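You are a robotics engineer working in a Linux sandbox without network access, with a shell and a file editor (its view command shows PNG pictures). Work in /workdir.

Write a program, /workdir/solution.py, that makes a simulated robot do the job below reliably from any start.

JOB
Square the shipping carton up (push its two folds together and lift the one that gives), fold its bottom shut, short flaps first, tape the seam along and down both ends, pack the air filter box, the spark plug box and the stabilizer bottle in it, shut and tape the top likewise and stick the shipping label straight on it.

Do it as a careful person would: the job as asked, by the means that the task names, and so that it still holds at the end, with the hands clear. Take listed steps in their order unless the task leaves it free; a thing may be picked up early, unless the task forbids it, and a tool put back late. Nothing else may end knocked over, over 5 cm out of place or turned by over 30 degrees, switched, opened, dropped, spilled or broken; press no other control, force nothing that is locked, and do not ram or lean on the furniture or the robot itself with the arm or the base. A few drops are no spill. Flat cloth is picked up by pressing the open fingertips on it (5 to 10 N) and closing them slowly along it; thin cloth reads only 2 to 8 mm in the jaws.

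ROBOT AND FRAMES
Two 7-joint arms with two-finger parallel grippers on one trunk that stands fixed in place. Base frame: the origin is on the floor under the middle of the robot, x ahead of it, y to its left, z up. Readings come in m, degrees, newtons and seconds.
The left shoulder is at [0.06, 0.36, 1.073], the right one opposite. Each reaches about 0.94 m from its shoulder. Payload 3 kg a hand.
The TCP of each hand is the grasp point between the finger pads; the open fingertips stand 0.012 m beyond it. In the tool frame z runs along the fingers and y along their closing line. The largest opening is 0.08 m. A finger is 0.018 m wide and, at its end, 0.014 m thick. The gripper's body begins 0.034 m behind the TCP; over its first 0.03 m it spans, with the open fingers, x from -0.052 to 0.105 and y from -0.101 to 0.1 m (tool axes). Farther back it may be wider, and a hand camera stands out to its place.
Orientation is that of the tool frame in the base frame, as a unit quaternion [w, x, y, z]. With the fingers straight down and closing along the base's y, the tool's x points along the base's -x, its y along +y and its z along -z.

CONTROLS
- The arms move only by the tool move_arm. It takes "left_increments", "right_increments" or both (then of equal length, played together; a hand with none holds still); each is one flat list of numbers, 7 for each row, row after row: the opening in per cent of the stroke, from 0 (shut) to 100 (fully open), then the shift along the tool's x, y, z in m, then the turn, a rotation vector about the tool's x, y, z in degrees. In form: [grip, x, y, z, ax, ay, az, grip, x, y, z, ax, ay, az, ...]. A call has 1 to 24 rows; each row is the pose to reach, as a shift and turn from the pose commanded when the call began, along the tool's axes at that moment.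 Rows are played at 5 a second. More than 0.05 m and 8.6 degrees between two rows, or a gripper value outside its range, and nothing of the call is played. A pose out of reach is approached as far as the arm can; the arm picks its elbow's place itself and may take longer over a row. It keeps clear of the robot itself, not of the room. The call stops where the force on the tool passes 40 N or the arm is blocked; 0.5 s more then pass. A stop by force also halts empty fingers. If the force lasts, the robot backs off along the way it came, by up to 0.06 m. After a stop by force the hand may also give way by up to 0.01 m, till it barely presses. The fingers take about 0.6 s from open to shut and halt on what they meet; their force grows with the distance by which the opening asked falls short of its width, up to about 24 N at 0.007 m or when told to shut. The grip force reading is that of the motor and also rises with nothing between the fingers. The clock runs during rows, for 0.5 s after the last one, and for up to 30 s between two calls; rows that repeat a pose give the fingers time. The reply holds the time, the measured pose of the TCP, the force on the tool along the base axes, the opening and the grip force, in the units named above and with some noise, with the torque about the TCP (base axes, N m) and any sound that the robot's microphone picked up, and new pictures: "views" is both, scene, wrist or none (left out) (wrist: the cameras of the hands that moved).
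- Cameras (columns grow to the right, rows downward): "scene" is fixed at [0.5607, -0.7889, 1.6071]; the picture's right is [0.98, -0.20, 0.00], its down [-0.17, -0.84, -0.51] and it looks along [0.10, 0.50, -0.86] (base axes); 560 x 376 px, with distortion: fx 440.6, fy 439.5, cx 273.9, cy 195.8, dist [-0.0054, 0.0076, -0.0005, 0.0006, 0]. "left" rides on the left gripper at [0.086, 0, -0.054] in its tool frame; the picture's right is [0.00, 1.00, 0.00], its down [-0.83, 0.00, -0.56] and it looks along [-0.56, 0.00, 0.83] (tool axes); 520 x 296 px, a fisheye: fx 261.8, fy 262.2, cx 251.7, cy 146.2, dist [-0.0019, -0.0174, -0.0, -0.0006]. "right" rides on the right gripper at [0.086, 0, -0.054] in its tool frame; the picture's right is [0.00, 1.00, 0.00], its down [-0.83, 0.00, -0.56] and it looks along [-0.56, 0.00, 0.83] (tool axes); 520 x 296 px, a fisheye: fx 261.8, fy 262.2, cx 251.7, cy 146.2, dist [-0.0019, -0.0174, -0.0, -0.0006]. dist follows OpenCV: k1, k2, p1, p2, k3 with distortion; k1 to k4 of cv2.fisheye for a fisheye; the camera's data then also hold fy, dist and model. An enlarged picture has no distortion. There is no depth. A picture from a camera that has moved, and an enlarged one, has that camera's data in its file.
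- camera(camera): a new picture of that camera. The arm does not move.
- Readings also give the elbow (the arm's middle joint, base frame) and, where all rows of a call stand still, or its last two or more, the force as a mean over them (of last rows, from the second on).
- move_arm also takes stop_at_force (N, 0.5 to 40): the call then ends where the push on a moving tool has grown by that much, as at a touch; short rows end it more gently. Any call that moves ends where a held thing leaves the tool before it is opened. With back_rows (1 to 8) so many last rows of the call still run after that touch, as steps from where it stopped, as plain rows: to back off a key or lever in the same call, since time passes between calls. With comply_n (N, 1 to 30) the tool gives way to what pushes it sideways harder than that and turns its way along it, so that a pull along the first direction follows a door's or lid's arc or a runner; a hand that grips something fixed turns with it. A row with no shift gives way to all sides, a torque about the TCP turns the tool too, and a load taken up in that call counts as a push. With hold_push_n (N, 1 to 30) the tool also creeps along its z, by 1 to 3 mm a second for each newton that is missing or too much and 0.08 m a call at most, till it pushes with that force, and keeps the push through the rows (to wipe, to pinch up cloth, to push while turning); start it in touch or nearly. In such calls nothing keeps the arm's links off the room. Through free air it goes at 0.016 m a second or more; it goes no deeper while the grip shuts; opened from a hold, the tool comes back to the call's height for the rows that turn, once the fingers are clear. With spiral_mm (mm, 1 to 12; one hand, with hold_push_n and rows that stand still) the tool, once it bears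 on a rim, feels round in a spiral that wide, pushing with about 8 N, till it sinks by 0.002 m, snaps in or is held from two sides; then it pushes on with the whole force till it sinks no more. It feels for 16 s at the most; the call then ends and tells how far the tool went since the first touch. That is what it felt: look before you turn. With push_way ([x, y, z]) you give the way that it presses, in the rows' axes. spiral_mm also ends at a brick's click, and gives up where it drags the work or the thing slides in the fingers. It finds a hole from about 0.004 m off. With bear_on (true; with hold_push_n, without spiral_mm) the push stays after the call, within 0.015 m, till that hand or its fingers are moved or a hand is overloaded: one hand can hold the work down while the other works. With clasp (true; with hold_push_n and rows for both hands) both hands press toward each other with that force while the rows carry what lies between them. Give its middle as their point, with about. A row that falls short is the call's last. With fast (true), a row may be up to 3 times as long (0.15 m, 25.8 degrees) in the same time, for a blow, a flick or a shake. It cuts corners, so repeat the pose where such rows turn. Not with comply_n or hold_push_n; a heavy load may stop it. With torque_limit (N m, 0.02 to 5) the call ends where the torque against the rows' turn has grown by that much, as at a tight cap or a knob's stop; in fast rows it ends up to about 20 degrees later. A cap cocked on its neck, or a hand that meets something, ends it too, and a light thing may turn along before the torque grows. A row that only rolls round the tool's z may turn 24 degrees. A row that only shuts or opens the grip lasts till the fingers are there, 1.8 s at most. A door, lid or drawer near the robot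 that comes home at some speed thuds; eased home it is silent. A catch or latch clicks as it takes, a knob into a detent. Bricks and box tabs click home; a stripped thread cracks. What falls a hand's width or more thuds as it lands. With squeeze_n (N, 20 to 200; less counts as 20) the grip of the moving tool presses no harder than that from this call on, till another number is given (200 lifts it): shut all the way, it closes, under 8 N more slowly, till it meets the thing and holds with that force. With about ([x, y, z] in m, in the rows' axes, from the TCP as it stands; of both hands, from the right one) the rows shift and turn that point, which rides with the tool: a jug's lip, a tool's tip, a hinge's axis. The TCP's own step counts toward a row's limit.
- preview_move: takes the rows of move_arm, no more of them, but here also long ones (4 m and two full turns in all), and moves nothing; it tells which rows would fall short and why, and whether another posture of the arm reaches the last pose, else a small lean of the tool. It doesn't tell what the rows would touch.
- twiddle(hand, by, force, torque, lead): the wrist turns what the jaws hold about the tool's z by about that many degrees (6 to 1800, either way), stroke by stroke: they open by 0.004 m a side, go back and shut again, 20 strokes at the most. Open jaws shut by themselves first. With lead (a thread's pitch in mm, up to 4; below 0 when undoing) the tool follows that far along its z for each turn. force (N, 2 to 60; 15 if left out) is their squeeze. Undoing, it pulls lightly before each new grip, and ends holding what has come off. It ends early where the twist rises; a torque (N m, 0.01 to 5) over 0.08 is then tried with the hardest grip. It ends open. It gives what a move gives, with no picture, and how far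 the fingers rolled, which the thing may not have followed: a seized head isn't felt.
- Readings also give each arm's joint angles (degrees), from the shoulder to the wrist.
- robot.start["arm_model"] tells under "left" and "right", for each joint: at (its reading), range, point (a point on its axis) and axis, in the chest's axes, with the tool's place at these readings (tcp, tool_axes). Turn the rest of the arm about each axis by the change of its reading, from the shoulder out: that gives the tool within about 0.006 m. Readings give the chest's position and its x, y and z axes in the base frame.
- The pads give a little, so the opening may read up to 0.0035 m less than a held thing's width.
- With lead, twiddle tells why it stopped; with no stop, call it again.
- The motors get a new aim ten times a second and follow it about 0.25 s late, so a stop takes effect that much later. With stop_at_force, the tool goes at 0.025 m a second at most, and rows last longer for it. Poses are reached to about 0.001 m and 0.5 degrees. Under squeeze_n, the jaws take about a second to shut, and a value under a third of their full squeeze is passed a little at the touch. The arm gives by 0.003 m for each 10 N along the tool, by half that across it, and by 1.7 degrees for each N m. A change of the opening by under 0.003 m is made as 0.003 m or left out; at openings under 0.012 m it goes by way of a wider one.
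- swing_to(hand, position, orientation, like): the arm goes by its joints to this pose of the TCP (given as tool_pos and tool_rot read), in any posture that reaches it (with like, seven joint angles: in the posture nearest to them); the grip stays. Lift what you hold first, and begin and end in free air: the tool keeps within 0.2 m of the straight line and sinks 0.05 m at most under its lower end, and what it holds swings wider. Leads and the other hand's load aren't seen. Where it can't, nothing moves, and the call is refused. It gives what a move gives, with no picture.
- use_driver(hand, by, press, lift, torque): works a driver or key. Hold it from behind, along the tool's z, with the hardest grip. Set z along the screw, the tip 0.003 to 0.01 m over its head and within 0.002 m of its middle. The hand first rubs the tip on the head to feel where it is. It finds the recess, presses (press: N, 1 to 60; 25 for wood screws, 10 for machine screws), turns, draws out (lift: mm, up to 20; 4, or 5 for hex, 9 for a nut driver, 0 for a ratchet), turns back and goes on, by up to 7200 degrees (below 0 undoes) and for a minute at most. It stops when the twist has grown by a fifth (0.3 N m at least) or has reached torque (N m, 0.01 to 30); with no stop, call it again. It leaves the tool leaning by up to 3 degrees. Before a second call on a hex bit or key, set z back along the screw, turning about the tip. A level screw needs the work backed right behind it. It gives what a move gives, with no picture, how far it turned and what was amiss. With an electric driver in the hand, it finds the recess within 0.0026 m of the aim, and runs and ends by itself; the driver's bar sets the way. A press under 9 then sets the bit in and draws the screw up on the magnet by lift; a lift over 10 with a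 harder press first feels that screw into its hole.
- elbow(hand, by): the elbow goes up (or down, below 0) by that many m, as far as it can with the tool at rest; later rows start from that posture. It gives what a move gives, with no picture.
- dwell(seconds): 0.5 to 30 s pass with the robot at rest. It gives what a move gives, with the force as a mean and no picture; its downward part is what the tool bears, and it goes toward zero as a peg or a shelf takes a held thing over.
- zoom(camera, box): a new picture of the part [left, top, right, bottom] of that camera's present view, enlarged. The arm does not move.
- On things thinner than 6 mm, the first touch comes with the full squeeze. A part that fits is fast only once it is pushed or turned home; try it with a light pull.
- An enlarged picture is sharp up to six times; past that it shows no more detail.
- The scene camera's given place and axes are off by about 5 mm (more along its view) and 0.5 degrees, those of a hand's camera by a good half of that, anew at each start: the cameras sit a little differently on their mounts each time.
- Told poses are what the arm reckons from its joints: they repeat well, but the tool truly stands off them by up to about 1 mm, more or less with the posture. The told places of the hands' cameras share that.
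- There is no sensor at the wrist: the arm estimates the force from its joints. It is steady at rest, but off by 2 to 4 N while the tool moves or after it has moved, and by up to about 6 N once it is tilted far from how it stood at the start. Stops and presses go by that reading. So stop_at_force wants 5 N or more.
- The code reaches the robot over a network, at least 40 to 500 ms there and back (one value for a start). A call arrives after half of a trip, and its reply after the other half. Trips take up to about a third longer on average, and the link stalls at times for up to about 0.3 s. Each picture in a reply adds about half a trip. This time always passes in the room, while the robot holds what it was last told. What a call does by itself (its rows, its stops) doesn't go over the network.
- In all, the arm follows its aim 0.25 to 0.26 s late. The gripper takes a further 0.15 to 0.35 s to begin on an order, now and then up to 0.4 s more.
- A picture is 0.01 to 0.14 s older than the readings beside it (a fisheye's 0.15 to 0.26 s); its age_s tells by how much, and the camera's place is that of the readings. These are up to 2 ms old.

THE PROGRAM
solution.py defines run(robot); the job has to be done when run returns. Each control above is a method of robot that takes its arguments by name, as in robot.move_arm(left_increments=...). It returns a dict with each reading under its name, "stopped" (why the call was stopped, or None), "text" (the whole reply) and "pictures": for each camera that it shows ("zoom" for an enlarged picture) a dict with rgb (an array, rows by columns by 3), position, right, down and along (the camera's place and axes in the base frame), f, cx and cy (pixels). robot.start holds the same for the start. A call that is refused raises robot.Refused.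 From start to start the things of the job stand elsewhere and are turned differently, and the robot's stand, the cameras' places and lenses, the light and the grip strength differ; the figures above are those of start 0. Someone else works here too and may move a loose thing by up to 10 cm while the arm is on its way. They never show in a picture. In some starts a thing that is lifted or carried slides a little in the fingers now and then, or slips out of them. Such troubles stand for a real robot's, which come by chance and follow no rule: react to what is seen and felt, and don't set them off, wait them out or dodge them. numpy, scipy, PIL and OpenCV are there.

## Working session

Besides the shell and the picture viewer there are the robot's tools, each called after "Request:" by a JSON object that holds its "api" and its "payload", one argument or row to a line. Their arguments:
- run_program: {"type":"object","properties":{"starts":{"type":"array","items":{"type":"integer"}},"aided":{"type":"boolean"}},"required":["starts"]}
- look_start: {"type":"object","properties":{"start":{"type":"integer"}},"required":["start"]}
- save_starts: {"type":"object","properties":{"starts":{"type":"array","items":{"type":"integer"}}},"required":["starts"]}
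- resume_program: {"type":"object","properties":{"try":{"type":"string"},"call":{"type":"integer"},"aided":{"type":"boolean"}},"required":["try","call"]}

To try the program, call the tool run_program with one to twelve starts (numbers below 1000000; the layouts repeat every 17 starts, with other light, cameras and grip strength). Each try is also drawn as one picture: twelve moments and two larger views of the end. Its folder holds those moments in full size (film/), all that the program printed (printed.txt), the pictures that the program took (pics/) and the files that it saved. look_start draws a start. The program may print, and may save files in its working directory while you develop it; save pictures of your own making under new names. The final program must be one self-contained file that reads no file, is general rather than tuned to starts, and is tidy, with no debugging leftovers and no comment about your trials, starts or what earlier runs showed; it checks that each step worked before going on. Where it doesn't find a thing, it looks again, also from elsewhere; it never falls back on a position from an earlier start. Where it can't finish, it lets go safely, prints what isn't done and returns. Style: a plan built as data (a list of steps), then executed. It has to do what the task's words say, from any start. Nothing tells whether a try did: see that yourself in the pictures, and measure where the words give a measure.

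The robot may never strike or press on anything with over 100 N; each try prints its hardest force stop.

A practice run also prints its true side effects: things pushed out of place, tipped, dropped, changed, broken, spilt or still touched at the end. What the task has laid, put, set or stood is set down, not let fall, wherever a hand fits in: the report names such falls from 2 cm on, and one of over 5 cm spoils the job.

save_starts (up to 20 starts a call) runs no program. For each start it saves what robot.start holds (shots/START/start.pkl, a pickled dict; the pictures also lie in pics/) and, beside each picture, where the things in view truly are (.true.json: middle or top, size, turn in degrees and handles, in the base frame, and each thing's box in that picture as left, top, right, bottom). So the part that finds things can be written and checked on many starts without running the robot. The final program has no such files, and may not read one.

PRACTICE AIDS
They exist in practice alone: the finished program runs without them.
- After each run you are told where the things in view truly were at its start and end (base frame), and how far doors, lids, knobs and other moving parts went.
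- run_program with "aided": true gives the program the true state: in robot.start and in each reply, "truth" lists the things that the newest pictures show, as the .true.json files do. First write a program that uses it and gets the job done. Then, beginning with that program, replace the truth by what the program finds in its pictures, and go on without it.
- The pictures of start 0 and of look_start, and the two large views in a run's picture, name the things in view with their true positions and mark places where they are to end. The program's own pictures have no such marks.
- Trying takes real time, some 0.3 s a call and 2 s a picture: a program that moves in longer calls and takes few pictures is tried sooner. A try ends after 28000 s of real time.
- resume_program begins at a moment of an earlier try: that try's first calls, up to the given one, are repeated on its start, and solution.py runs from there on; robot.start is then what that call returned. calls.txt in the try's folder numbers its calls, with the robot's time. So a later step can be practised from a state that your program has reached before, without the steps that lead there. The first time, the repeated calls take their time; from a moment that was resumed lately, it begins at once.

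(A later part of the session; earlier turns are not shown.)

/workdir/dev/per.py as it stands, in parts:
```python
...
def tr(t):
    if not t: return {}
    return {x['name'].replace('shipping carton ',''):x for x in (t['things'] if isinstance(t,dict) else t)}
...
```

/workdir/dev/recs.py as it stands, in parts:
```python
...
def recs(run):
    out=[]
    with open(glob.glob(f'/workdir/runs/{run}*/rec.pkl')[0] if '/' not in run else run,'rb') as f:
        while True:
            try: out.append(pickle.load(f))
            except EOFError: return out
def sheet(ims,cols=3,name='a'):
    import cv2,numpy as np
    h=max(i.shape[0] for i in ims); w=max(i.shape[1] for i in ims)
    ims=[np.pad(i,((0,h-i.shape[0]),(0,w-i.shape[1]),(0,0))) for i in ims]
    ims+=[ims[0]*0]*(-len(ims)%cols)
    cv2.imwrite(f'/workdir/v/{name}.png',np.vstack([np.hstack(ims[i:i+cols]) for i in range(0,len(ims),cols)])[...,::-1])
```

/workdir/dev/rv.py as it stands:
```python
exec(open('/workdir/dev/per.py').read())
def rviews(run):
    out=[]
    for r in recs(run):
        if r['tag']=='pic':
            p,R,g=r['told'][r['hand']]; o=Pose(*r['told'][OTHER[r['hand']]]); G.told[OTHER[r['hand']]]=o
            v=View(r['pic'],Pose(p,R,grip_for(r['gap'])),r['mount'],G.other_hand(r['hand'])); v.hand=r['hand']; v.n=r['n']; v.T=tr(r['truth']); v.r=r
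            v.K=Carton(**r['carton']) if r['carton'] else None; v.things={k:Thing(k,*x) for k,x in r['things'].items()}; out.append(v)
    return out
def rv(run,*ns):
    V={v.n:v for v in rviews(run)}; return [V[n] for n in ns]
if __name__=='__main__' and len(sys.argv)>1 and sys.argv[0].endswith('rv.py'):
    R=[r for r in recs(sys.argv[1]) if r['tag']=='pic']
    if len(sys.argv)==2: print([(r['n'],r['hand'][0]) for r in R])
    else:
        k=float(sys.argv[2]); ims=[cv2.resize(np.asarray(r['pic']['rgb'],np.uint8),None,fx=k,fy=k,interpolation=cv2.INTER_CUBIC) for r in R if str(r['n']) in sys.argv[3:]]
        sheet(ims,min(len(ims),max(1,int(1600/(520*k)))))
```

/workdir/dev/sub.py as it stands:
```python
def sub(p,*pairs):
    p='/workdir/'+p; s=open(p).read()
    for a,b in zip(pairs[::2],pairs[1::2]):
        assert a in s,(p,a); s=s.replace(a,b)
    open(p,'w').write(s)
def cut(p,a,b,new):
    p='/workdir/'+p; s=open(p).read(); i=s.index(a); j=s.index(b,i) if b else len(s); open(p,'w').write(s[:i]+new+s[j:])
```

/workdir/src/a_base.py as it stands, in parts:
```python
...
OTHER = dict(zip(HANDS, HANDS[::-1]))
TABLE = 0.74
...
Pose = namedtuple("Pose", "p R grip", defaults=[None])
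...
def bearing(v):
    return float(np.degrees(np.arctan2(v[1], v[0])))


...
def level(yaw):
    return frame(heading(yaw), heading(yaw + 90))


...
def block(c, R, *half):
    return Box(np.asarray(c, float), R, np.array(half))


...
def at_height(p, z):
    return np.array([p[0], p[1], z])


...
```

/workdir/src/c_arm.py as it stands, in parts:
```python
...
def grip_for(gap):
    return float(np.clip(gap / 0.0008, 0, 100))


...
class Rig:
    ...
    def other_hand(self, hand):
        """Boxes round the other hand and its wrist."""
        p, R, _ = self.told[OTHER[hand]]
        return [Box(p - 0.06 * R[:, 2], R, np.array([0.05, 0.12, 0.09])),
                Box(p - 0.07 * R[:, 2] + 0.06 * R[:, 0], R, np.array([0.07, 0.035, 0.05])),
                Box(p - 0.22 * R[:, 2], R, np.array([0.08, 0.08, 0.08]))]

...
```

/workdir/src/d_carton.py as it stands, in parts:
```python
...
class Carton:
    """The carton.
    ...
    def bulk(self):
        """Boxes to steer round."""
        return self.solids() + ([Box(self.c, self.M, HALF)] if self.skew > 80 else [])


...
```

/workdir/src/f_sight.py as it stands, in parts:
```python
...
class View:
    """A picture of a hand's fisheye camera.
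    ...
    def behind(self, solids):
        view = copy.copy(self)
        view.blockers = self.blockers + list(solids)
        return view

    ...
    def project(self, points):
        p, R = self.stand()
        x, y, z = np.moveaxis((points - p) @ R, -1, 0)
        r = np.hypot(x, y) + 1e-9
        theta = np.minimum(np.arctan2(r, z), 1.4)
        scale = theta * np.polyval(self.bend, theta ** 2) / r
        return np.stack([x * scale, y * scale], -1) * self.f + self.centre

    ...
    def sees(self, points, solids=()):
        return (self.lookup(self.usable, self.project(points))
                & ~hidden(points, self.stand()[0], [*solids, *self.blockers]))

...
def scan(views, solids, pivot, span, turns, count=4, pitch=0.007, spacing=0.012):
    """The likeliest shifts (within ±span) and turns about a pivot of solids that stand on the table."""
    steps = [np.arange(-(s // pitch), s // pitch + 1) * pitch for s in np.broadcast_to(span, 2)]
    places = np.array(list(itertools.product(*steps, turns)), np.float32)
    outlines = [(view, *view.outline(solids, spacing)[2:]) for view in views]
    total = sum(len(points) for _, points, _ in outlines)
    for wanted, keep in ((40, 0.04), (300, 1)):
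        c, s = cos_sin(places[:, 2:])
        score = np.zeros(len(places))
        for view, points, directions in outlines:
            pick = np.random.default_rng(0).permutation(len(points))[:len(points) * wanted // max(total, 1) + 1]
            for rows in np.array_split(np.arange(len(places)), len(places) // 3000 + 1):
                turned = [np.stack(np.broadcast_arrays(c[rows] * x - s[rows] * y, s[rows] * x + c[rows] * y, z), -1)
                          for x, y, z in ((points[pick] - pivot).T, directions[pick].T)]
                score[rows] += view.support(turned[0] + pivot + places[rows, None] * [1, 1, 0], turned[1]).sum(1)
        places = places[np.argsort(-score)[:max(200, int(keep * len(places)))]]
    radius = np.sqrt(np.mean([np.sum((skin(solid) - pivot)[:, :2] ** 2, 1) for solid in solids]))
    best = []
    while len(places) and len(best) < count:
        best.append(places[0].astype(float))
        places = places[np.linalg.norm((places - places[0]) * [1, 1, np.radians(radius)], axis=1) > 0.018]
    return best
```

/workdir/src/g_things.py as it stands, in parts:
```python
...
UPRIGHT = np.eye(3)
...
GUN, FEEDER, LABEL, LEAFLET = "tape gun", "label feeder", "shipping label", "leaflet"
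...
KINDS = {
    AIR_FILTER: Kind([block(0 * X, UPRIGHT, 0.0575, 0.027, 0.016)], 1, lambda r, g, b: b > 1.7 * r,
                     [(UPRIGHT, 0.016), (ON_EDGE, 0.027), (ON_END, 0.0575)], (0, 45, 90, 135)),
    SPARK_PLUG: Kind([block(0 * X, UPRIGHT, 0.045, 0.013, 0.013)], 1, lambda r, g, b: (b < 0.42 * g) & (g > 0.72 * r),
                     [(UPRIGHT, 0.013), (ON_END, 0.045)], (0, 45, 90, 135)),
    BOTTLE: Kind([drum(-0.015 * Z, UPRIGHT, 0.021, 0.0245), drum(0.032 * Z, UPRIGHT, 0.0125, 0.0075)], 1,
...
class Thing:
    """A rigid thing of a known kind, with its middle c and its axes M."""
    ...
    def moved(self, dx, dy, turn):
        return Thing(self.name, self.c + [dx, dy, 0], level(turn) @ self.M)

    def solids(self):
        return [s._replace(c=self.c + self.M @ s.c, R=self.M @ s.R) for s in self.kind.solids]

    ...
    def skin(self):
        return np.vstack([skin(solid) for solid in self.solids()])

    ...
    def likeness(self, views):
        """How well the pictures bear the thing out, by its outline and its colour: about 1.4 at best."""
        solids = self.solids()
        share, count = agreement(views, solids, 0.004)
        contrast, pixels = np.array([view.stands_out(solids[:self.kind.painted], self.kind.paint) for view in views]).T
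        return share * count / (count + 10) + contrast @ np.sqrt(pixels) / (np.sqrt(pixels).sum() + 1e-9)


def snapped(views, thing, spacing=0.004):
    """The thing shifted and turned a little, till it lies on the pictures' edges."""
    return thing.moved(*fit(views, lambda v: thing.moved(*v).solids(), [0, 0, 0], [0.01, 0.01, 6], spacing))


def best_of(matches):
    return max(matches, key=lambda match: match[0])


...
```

```bash
cd /workdir && sed -E 's/ a\[[^]]*\]//; s/ u\[[^]]*\]//; s/ tyaw.*//; s/ +/ /g' runs/085_start16/log.txt | cut -c1-170 | head -30; python3 dev/rv.py 085_start16 | cut -c1-300
```

```text
[125 538s] recover
[135 580s] sought tape gun c[ 0.6725 -0.7187 0.767 ] yaw79
[139 612s] look [0.63] 0.63 1 c[ 0.6705 -0.1856 0.8665] yaw-6.8 skew87 fl[90. 90. 90. 90.] ERR[-1.7 -0.6 0.5] max3.1
[139 612s] == 8 tape the bottom seam cpu51
[139 612s] take right tape gun
[142 620s] confirm False -0.20 moved[0. 0. 0.] tape gun c[ 0.6725 -0.7187 0.767 ] yaw79 ERR[15.5 3.3 -1. ]
[142 620s] TROUBLE the tape gun is not where it was
[142 620s] recover
[148 632s] sought tape gun c[ 0.6354 -0.7238 0.786 ] yaw76 ERR[-17.6 -1.8 18. ]
[152 662s] look [0.65] 0.65 1 c[ 0.6706 -0.1857 0.8665] yaw-6.7 skew87 fl[90. 90. 90. 90.] ERR[-1.6 -0.7 0.5] max3.2
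[164 721s] sought tape gun c[ 0.6034 -0.7258 0.786 ] yaw72 ERR[-19.6 -0.8 19. ]
[177 806s] sought tape gun c[ 0.5998 -0.7239 0.767 ] yaw68 ERR[-1.2 1.1 0. ]
[177 806s] take right tape gun
[179 838s] confirm True 1.72 moved[1.5 2.7 0. ] tape gun c[ 0.6013 -0.7212 0.767 ] yaw68 ERR[0.3 3.8 0. ]
[184 851s] taken gap 22.1 41.9
[189 870s] ** heard: thud
[227 939s] TROUBLE the tape gun is not to be seen
[227 939s] take right tape gun
[229 944s] confirm False 0.21 moved[0. 0. 0.] tape gun c[ 0.68 -0.62 0.769] yaw0
[229 944s] TROUBLE the tape gun is not where it was
[229 944s] recover
[270 1017s] TROUBLE the tape gun is not to be seen
[273 1028s] swing right [ -9. -16. -0. 124. 12. 68. -73.] -> [ -8. -16. -1. 124. 12. 68. -73.]
[313 1100s] TROUBLE the tape gun is not to be seen
[313 1100s] look [0.64] 0.64 1 c[ 0.6706 -0.186 0.8665] yaw-6.7 skew87 fl[90. 90. 90. 90.] ERR[-1.7 -1. 0.5] max3.1
[313 1100s] take right tape gun
[315 1104s] confirm False 0.20 moved[0. 0. 0.] tape gun c[ 0.68 -0.62 0.769] yaw0
[315 1104s] TROUBLE the tape gun is not where it was
[315 1104s] recover
[355 1176s] TROUBLE the tape gun is not to be seen
[(129, 'r'), (131, 'r'), (133, 'r'), (135, 'r'), (138, 'l'), (139, 'r'), (142, 'r'), (146, 'r'), (148, 'r'), (151, 'l'), (152, 'r'), (158, 'r'), (160, 'r'), (162, 'r'), (164, 'r'), (171, 'r'), (173, 'r'), (175, 'r'), (177, 'r'), (179, 'r'), (192, 'r'), (194, 'r'), (196, 'r'), (198, 'r'), (200, 'r'),
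```

View /workdir/runs/085_start16/film.png

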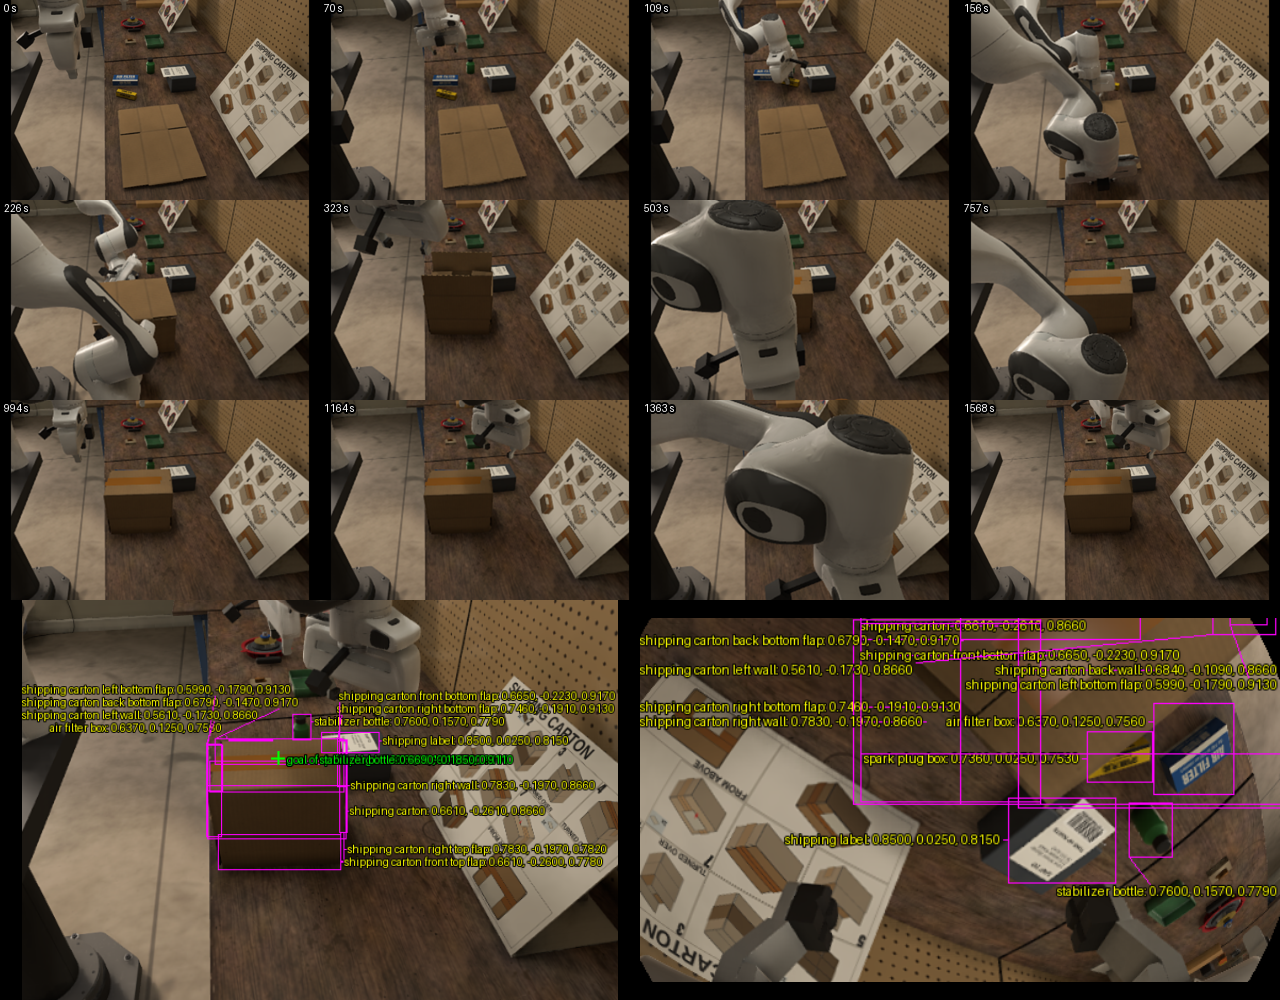

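```bash
cd /workdir && awk '$1>=178 && $1<=192' runs/085_start16/trace.txt | sed -E 's/ \| l .*\| r/ r/' | cut -c1-110; python3 dev/rv.py 085_start16 1 142 146 148 164 177 179 192 194 196
```

```text
178 838.2 move r [ 0.5352 -0.8435  0.8319] F[-2  1  1] g55.9/0 q[ -7  53 -47  94  46  54  41]
179 838.2 came r [ 0.5352 -0.8435  0.8319] F[-2  1  1] g55.9/0 q[ -7  53 -47  94  46  54  41]
180 840.0 move r [ 0.5373 -0.8412  0.7875] F[-3  0  2] g55.9/0 q[ -9  57 -44  92  48  51  40]
181 841.9 move r [ 0.5372 -0.8412  0.7617] F[0 0 2] g55.9/0 q[-10  60 -42  91  50  49  40]
182 844.2 move r [ 0.5372 -0.8412  0.762 ] F[-1  1  2] g22.1/42 q[-10  60 -42  91  50  49  40]
183 847.6 move r [ 0.5375 -0.8405  0.9281] F[-2  0 -3] g22.1/43 q[ -2  46 -54  94  40  62  44]
184 851.0 move r [ 0.5368 -0.8407  1.0727] F[-3  0 -3] g22.1/42 q[  0  38 -61  85  33  77  48]
185 856.8 move r [ 0.8092 -0.6356  1.062 ] F[-3 -1  0] g22.1/42 q[ -1  33 -23  90  69  25 -70]
186 861.5 move r [ 0.6285 -0.6357  0.9742] F[-2  0  0] g22.1/42 q[  0  15 -24 124  66  21 -80]
187 866.2 move r [ 0.5462 -0.6364  0.7886] F[-2  1 -1] g22.1/42 q[ -5  32 -20 126  80  18 -97]
188 867.3 move r [ 0.5463 -0.6364  0.7888] F[-2  1 -1] g22.1/42 q[ -5  32 -20 126  80  18 -97]
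189 869.8 move r [ 0.5458 -0.6358  0.7878] F[-2  2  3] g55.9/0 q[ -5  32 -20 126  80  18 -97]
190 871.6 move r [ 0.5448 -0.6354  0.8581] F[-2 -1  2] g55.9/0 q[  0  22 -27 131  64  20 -82]
191 874.6 move r [ 0.5926 -0.5249  1.0286] F[-2  2  1] g80.1/0 q[ 42   6 -60 122   5  53  27]
192 874.6 came r [ 0.5926 -0.5249  1.0286] F[-2  2  1] g80.1/0 q[ 42   6 -60 122   5  53  27]
```

View /workdir/v/a.png

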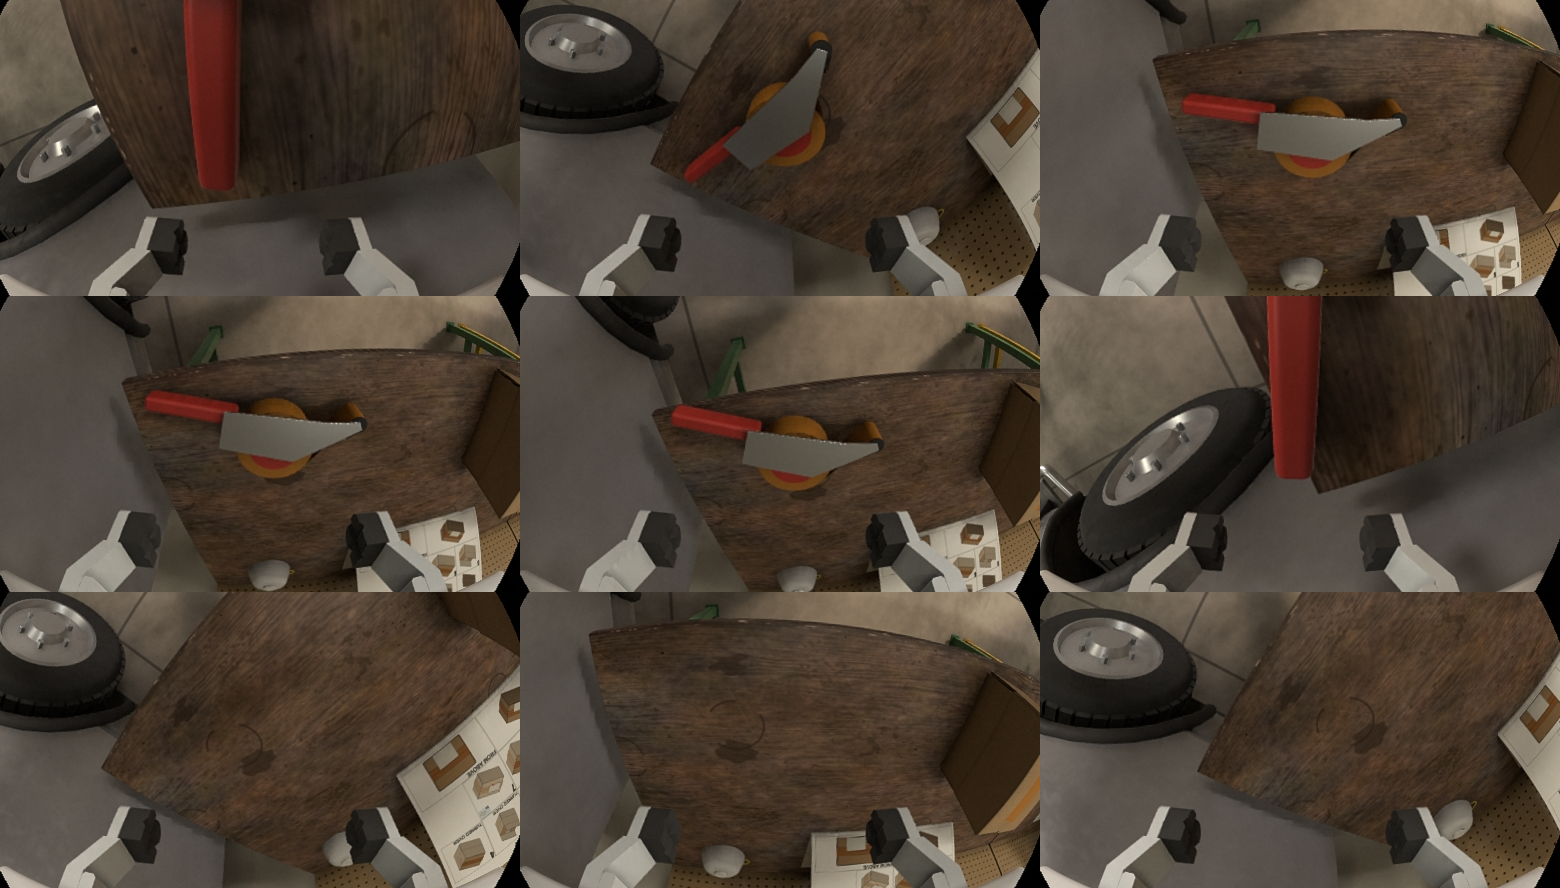

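```bash
cd /workdir && cat > dev/gunset.py <<'E'
exec(open('/workdir/dev/rv.py').read().split("if __name__")[0])
def tg(t):
    c,h=np.array(t['centre']),np.array(t['handles'][0]); o=[]
    for i,(M,z) in enumerate(KINDS[GUN].stances):
        M=level(t['yaw'])@M; o.append((np.linalg.norm(c+M@[-.0933,-.0175,0]-h)+abs(c[2]-TABLE-z)+abs(np.degrees(np.arccos(M[2,2]))-t['tilt'])/2000,i,M))
    e,i,M=min(o,key=lambda x:x[0]); return Thing(GUN,c,M),i,e
def gun_views(run):
    out=[]
    for r in recs(run):
        if r['tag']!='pic' or r['gap']<.05 and r['gap']>0.01: continue
        T=tr(r['truth']); t=T.get('red tape gun')
        if not t or t['centre'][2]>.81 or not t.get('handles'): continue
        p,R,g=r['told'][r['hand']]; G.told[OTHER[r['hand']]]=Pose(*r['told'][OTHER[r['hand']]])
        th,i,e=tg(t); d=np.linalg.norm(np.array(r['pic']['position'])-th.c)
        if d>.6: continue
        v=View(r['pic'],Pose(p,R,grip_for(r['gap'])),r['mount'],G.other_hand(r['hand'])); v.n=r['n']; v.true,v.stance,v.e,v.d=th,i,e,d
        v.K=Carton(**r['carton']) if r['carton'] else None; v.things={k:Thing(k,*x) for k,x in r['things'].items()}; v.run=run
        if v.sees(th.c[None]).any(): out.append(v)
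    return out
E
cat > /tmp/t.py <<'E'
exec(open('/workdir/dev/gunset.py').read())
ims=[]
for run in ('085_start16','083_start0','081_start0','084_start12','082_start11','075_start9','075_start0','076_start9','077_start0','080_start0'):
    V=gun_views(run); print(run,[(v.n,v.stance,round(v.d*100),round(v.e*1000)) for v in V if v.stance][:22])
    if run in('085_start16','083_start0'):
        for v in [v for v in V if v.stance==1 and v.d>.3][-2:]:
            xs=np.arange(-.17,.17,.0005); ys=np.arange(-.09,.09,.0005)
            P=np.stack(np.broadcast_arrays(xs[None,:],ys[:,None],-0.028),-1)@v.true.M.T+v.true.c
            im=cv2.remap(np.clip(v.rgb*1.6,0,255).astype(np.uint8),np.float32(v.project(P)),None,cv2.INTER_CUBIC)
            for x in np.arange(-.15,.16,.05): im[::8,int((x+.17)/.0005)]=(0,255,0)
            for y in (-.05,0,.05): im[int((y+.09)/.0005),::8]=(0,255,0)
            ims.append(im)
sheet(ims,2)
E
python3 /tmp/t.py
```

```text
085_start16 [(146, 1, 38, 2), (148, 1, 37, 3), (158, 1, 35, 1), (160, 1, 34, 1), (162, 1, 38, 1), (164, 1, 38, 1), (171, 1, 35, 2), (173, 1, 34, 1), (175, 1, 39, 1), (177, 1, 39, 1)]
083_start0 [(244, 1, 36, 1), (246, 1, 43, 1), (249, 1, 39, 1), (252, 1, 37, 1), (263, 1, 38, 0), (265, 1, 38, 0), (267, 1, 25, 0), (311, 1, 33, 1), (313, 1, 39, 1), (315, 1, 38, 1), (317, 1, 38, 1), (327, 1, 38, 1), (329, 1, 38, 1), (331, 1, 25, 1)]
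081_start0 [(182, 1, 40, 3), (188, 1, 37, 3), (194, 1, 38, 3), (207, 1, 38, 3), (219, 1, 38, 3), (232, 1, 38, 3)]
084_start12 []
082_start11 []
075_start9 [(258, 2, 17, 1), (266, 2, 16, 1)]
075_start0 [(171, 1, 25, 1), (179, 1, 25, 1), (188, 1, 25, 1)]Traceback (most recent call last):
  File "/tmp/t.py", line 4, in <module>
    V=gun_views(run); print(run,[(v.n,v.stance,round(v.d*100),round(v.e*1000)) for v in V if v.stance][:22])
  File "<string>", line 9, in gun_views
  File "/workdir/dev/recs.py", line 4, in recs
    with open(glob.glob(f'/workdir/runs/{run}*/rec.pkl')[0] if '/' not in run else run,'rb') as f:
              ~~~~~~~~~~~~~~~~~~~~~~~~~~~~~~~~~~~~~~~~~~^^^
IndexError: list index out of range
```

View /workdir/v/a.png

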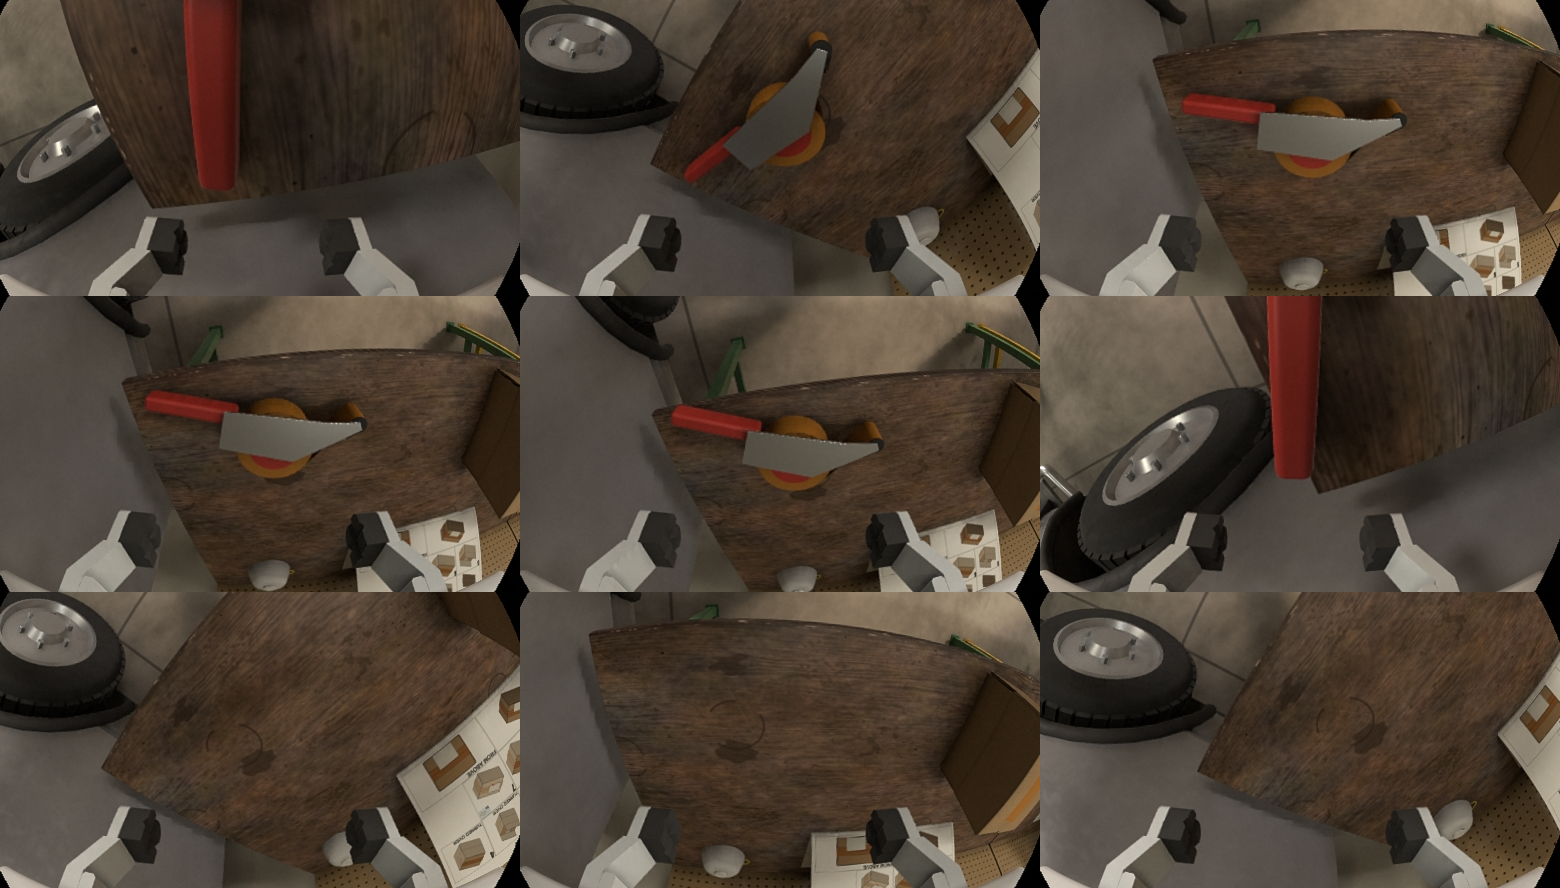

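```bash
cd /workdir && sed -i "s/('085_start16','083_start0','081_start0','084_start12','082_start11','075_start9','075_start0','076_start9','077_start0','080_start0')/('085_start16','083_start0')/; s/; print(run.*//" /tmp/t.py && python3 /tmp/t.py
```

```text
(no output)
```

View /workdir/v/a.png

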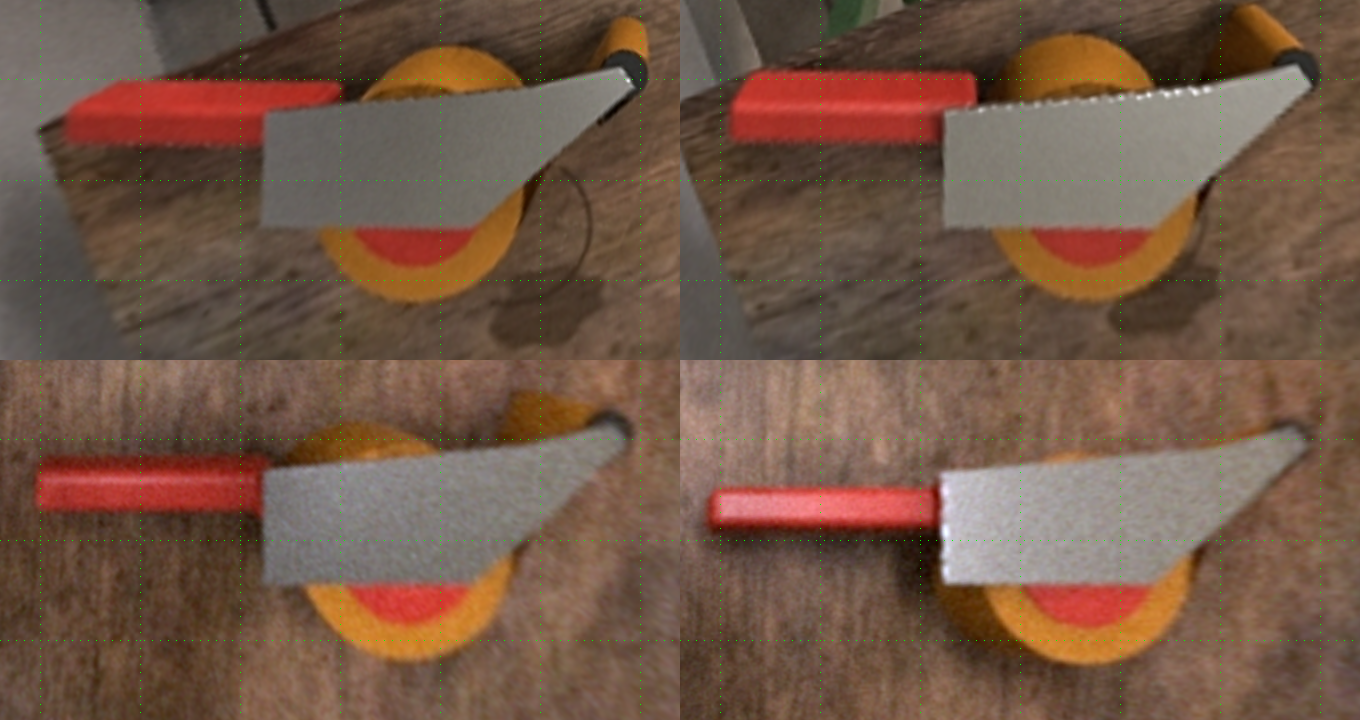

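```bash
cd /workdir && cat > /tmp/t.py <<'E'
exec(open('/workdir/dev/gunset.py').read())
sets=[]
for run,pairs in (('085_start16',[(146,148),(158,160),(162,164),(171,173)]),('083_start0',[(244,246),(249,252),(263,265),(311,313),(327,329),(141,143),(183,185),(212,214),(287,289)]),('081_start0',[(182,),(194,)]),('075_start9',[(258,)])):
    V={v.n:v for v in gun_views(run)}
    for p in pairs:
        if all(n in V for n in p): sets.append([V[n].behind(V[n].K.bulk()) for n in p])
K0=KINDS[GUN]; h,hub,roll,roller=K0.solids
hb=block([-.092,-.0155,0],UPRIGHT,.062,.0105,.0165)
def strip(a,b,w):
    a,b=np.array([*a,-.028]),np.array([*b,-.028]); R=level(bearing(b-a)); return block((a+b)/2+w*R[:,1],R,np.linalg.norm(b-a)/2,w,.0008)
A=block([.015,-.0055,-.028],UPRIGHT,.053,.0285,.0008); B=strip((.148,-.05),(.068,.023),.006); C=strip((-.038,-.034),(.11,-.047),.012)
var={'p1':([h,hub,roll,roller],1),'A':([h,hub,roll,roller,A],1),'ABC':([h,hub,roll,roller,A,B,C],1),'hbAB':([hb,hub,roll,roller,A,B],1)}
for name in sys.argv[1:]:
    S,p=var[name]; KINDS[GUN]=K0._replace(solids=S,painted=p); print('##',name); 
    for W in sets:
        t=Thing(GUN,W[0].true.c,W[0].true.M); o=[]
        for i,(M,z) in enumerate(K0.stances):
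            best=[]
            y0=bearing(t.M[:,0]); g=Thing(GUN,at_height(t.c,TABLE+z),level(y0)@M)
            for sh in scan(W,g.solids(),g.c,.04,np.linspace(-15,15,11),2,.005,.015):
                m=snapped(W,g.moved(*sh)); best.append((m.likeness(W),m))
            l,m=best_of(best); o.append(f"{l:.2f}"+(f"*({np.linalg.norm(m.c-t.c)*1000:.0f})" if i==W[0].stance else ''))
        print(W[0].run[:3],W[0].n,*o)
E
(python3 /tmp/t.py p1 A > /tmp/o1 &  python3 /tmp/t.py ABC hbAB > /tmp/o2; wait); paste /tmp/o1 /tmp/o2
```

```text
## p1	## ABC
085 146 0.73 1.22*(3) 1.17 1.06	
085 158 0.68 1.29*(3) 0.97 0.84	
085 162 0.71 1.25*(3) 1.17 1.13	
085 171 0.18 1.26*(0) 1.02 0.45	
083 244 0.35 1.00*(3) 0.36 0.31	
083 249 0.45 0.59*(0) 0.33 0.57	
083 263 0.55 1.14*(3) 0.50 0.71	
083 311 0.48 0.77*(3) 0.60 0.68	
083 327 0.61 1.15*(2) 0.45 0.74	
083 141 1.21*(1) 0.55 0.79 0.45	
083 183 1.50*(1) 0.53 0.98 0.87	
083 212 1.55*(1) 0.47 1.01 0.91	
083 287 1.56*(0) 0.62 1.04 0.91	
081 182 0.62 1.17*(3) 0.57 0.84	
081 194 0.46 1.03*(4) 0.41 0.81	
075 258 0.82 0.97 0.72*(8) 0.74	
## A	Traceback (most recent call last):
  File "/tmp/t.py", line 20, in <module>
    for sh in scan(W,g.solids(),g.c,.04,np.linspace(-15,15,11),2,.005,.015):
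              ~~~~^^^^^^^^^^^^^^^^^^^^^^^^^^^^^^^^^^^^^^^^^^^^^^^^^^^^^^^^^
  File "<string>", line 868, in scan
    return _methods._mean(a, axis=axis, dtype=dtype,
           ~~~~~~~~~~~~~~^^^^^^^^^^^^^^^^^^^^^^^^^^^
                          out=out, **kwargs)
                          ^^^^^^^^^^^^^^^^^^
    arr = asanyarray(a)
ValueError: setting an array element with a sequence. The requested array has an inhomogeneous shape after 1 dimensions. The detected shape was (7,) + inhomogeneous part.
Traceback (most recent call last):
  File "/tmp/t.py", line 20, in <module>
    for sh in scan(W,g.solids(),g.c,.04,np.linspace(-15,15,11),2,.005,.015):
              ~~~~^^^^^^^^^^^^^^^^^^^^^^^^^^^^^^^^^^^^^^^^^^^^^^^^^^^^^^^^^
  File "<string>", line 868, in scan
ValueError: setting an array element with a sequence. The requested array has an inhomogeneous shape after 1 dimensions. The detected shape was (5,) + inhomogeneous part.
```

```bash
cd /workdir && python3 - <<'E'
exec(open('dev/sub.py').read())
sub('src/f_sight.py',"radius = np.sqrt(np.mean([np.sum((skin(solid) - pivot)[:, :2] ** 2, 1) for solid in solids]))","radius = np.sqrt(2 * np.mean((np.vstack([skin(solid) for solid in solids]) - pivot)[:, :2] ** 2))")
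E
(python3 /tmp/t.py A > /tmp/o1 &  python3 /tmp/t.py ABC > /tmp/o2; wait;  python3 /tmp/t.py hbAB > /tmp/o3); paste /tmp/o1 /tmp/o2 /tmp/o3 | expand -t 36
```

```text
## A                                ## ABC                              ## hbAB
085 146 0.74 1.28*(3) 1.18 1.06     085 146 0.72 1.30*(3) 1.14 1.04     085 146 0.74 1.25*(3) 0.99 0.26
085 158 0.36 1.32*(3) 1.01 0.86     085 158 0.43 1.32*(3) 0.97 0.83     085 158 0.71 1.32*(3) 1.01 0.92
085 162 0.70 1.28*(3) 1.17 0.89     085 162 0.68 1.29*(3) 1.16 0.98     085 162 0.74 1.28*(2) 1.05 0.93
085 171 0.18 1.30*(1) 0.96 0.71     085 171 0.33 1.33*(1) 0.93 0.82     085 171 0.18 1.30*(1) 0.96 0.88
083 244 0.43 1.06*(3) 0.36 0.53     083 244 0.43 1.00*(3) 0.36 0.56     083 244 0.48 1.08*(3) 0.38 0.67
083 249 0.37 0.72*(1) 0.58 0.44     083 249 0.46 0.76*(2) 0.58 0.26     083 249 0.48 0.82*(1) 0.60 0.24
083 263 0.62 1.27*(2) 0.64 0.66     083 263 0.31 1.29*(2) 0.38 0.66     083 263 0.43 1.28*(2) 0.68 0.64
083 311 0.44 0.93*(2) 0.60 0.62     083 311 0.44 0.85*(3) 0.20 0.57     083 311 0.62 1.02*(2) 0.37 0.59
083 327 0.62 1.31*(2) 0.40 0.58     083 327 0.38 1.29*(2) 0.38 0.45     083 327 0.45 1.28*(2) 0.34 0.49
083 141 1.18*(1) 0.49 0.68 0.27     083 141 1.11*(1) 0.35 0.24 0.25     083 141 1.08*(1) 0.41 0.24 0.31
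083 183 1.46*(1) 0.66 0.96 0.86     083 183 1.41*(1) 0.34 0.83 0.84     083 183 1.44*(1) 0.75 0.82 0.86
083 212 1.53*(1) 0.36 0.98 0.91     083 212 1.46*(1) 0.15 0.63 0.20     083 212 1.47*(1) 0.93 0.89 0.76
083 287 1.54*(0) 0.54 1.00 0.94     083 287 1.49*(0) 0.36 0.72 0.24     083 287 1.55*(1) 0.94 0.77 0.95
081 182 0.68 1.25*(2) 0.59 0.50     081 182 0.35 1.22*(2) 0.34 0.53     081 182 0.85 1.22*(2) 0.62 0.68
081 194 0.51 1.10*(2) 0.36 0.66     081 194 0.21 1.06*(2) 0.49 0.50     081 194 0.57 1.05*(2) 0.48 0.68
075 258 0.51 0.94 1.13*(3) 0.64     075 258 0.50 0.91 1.06*(2) 0.70     075 258 1.06 0.87 0.89*(1) 0.75
```

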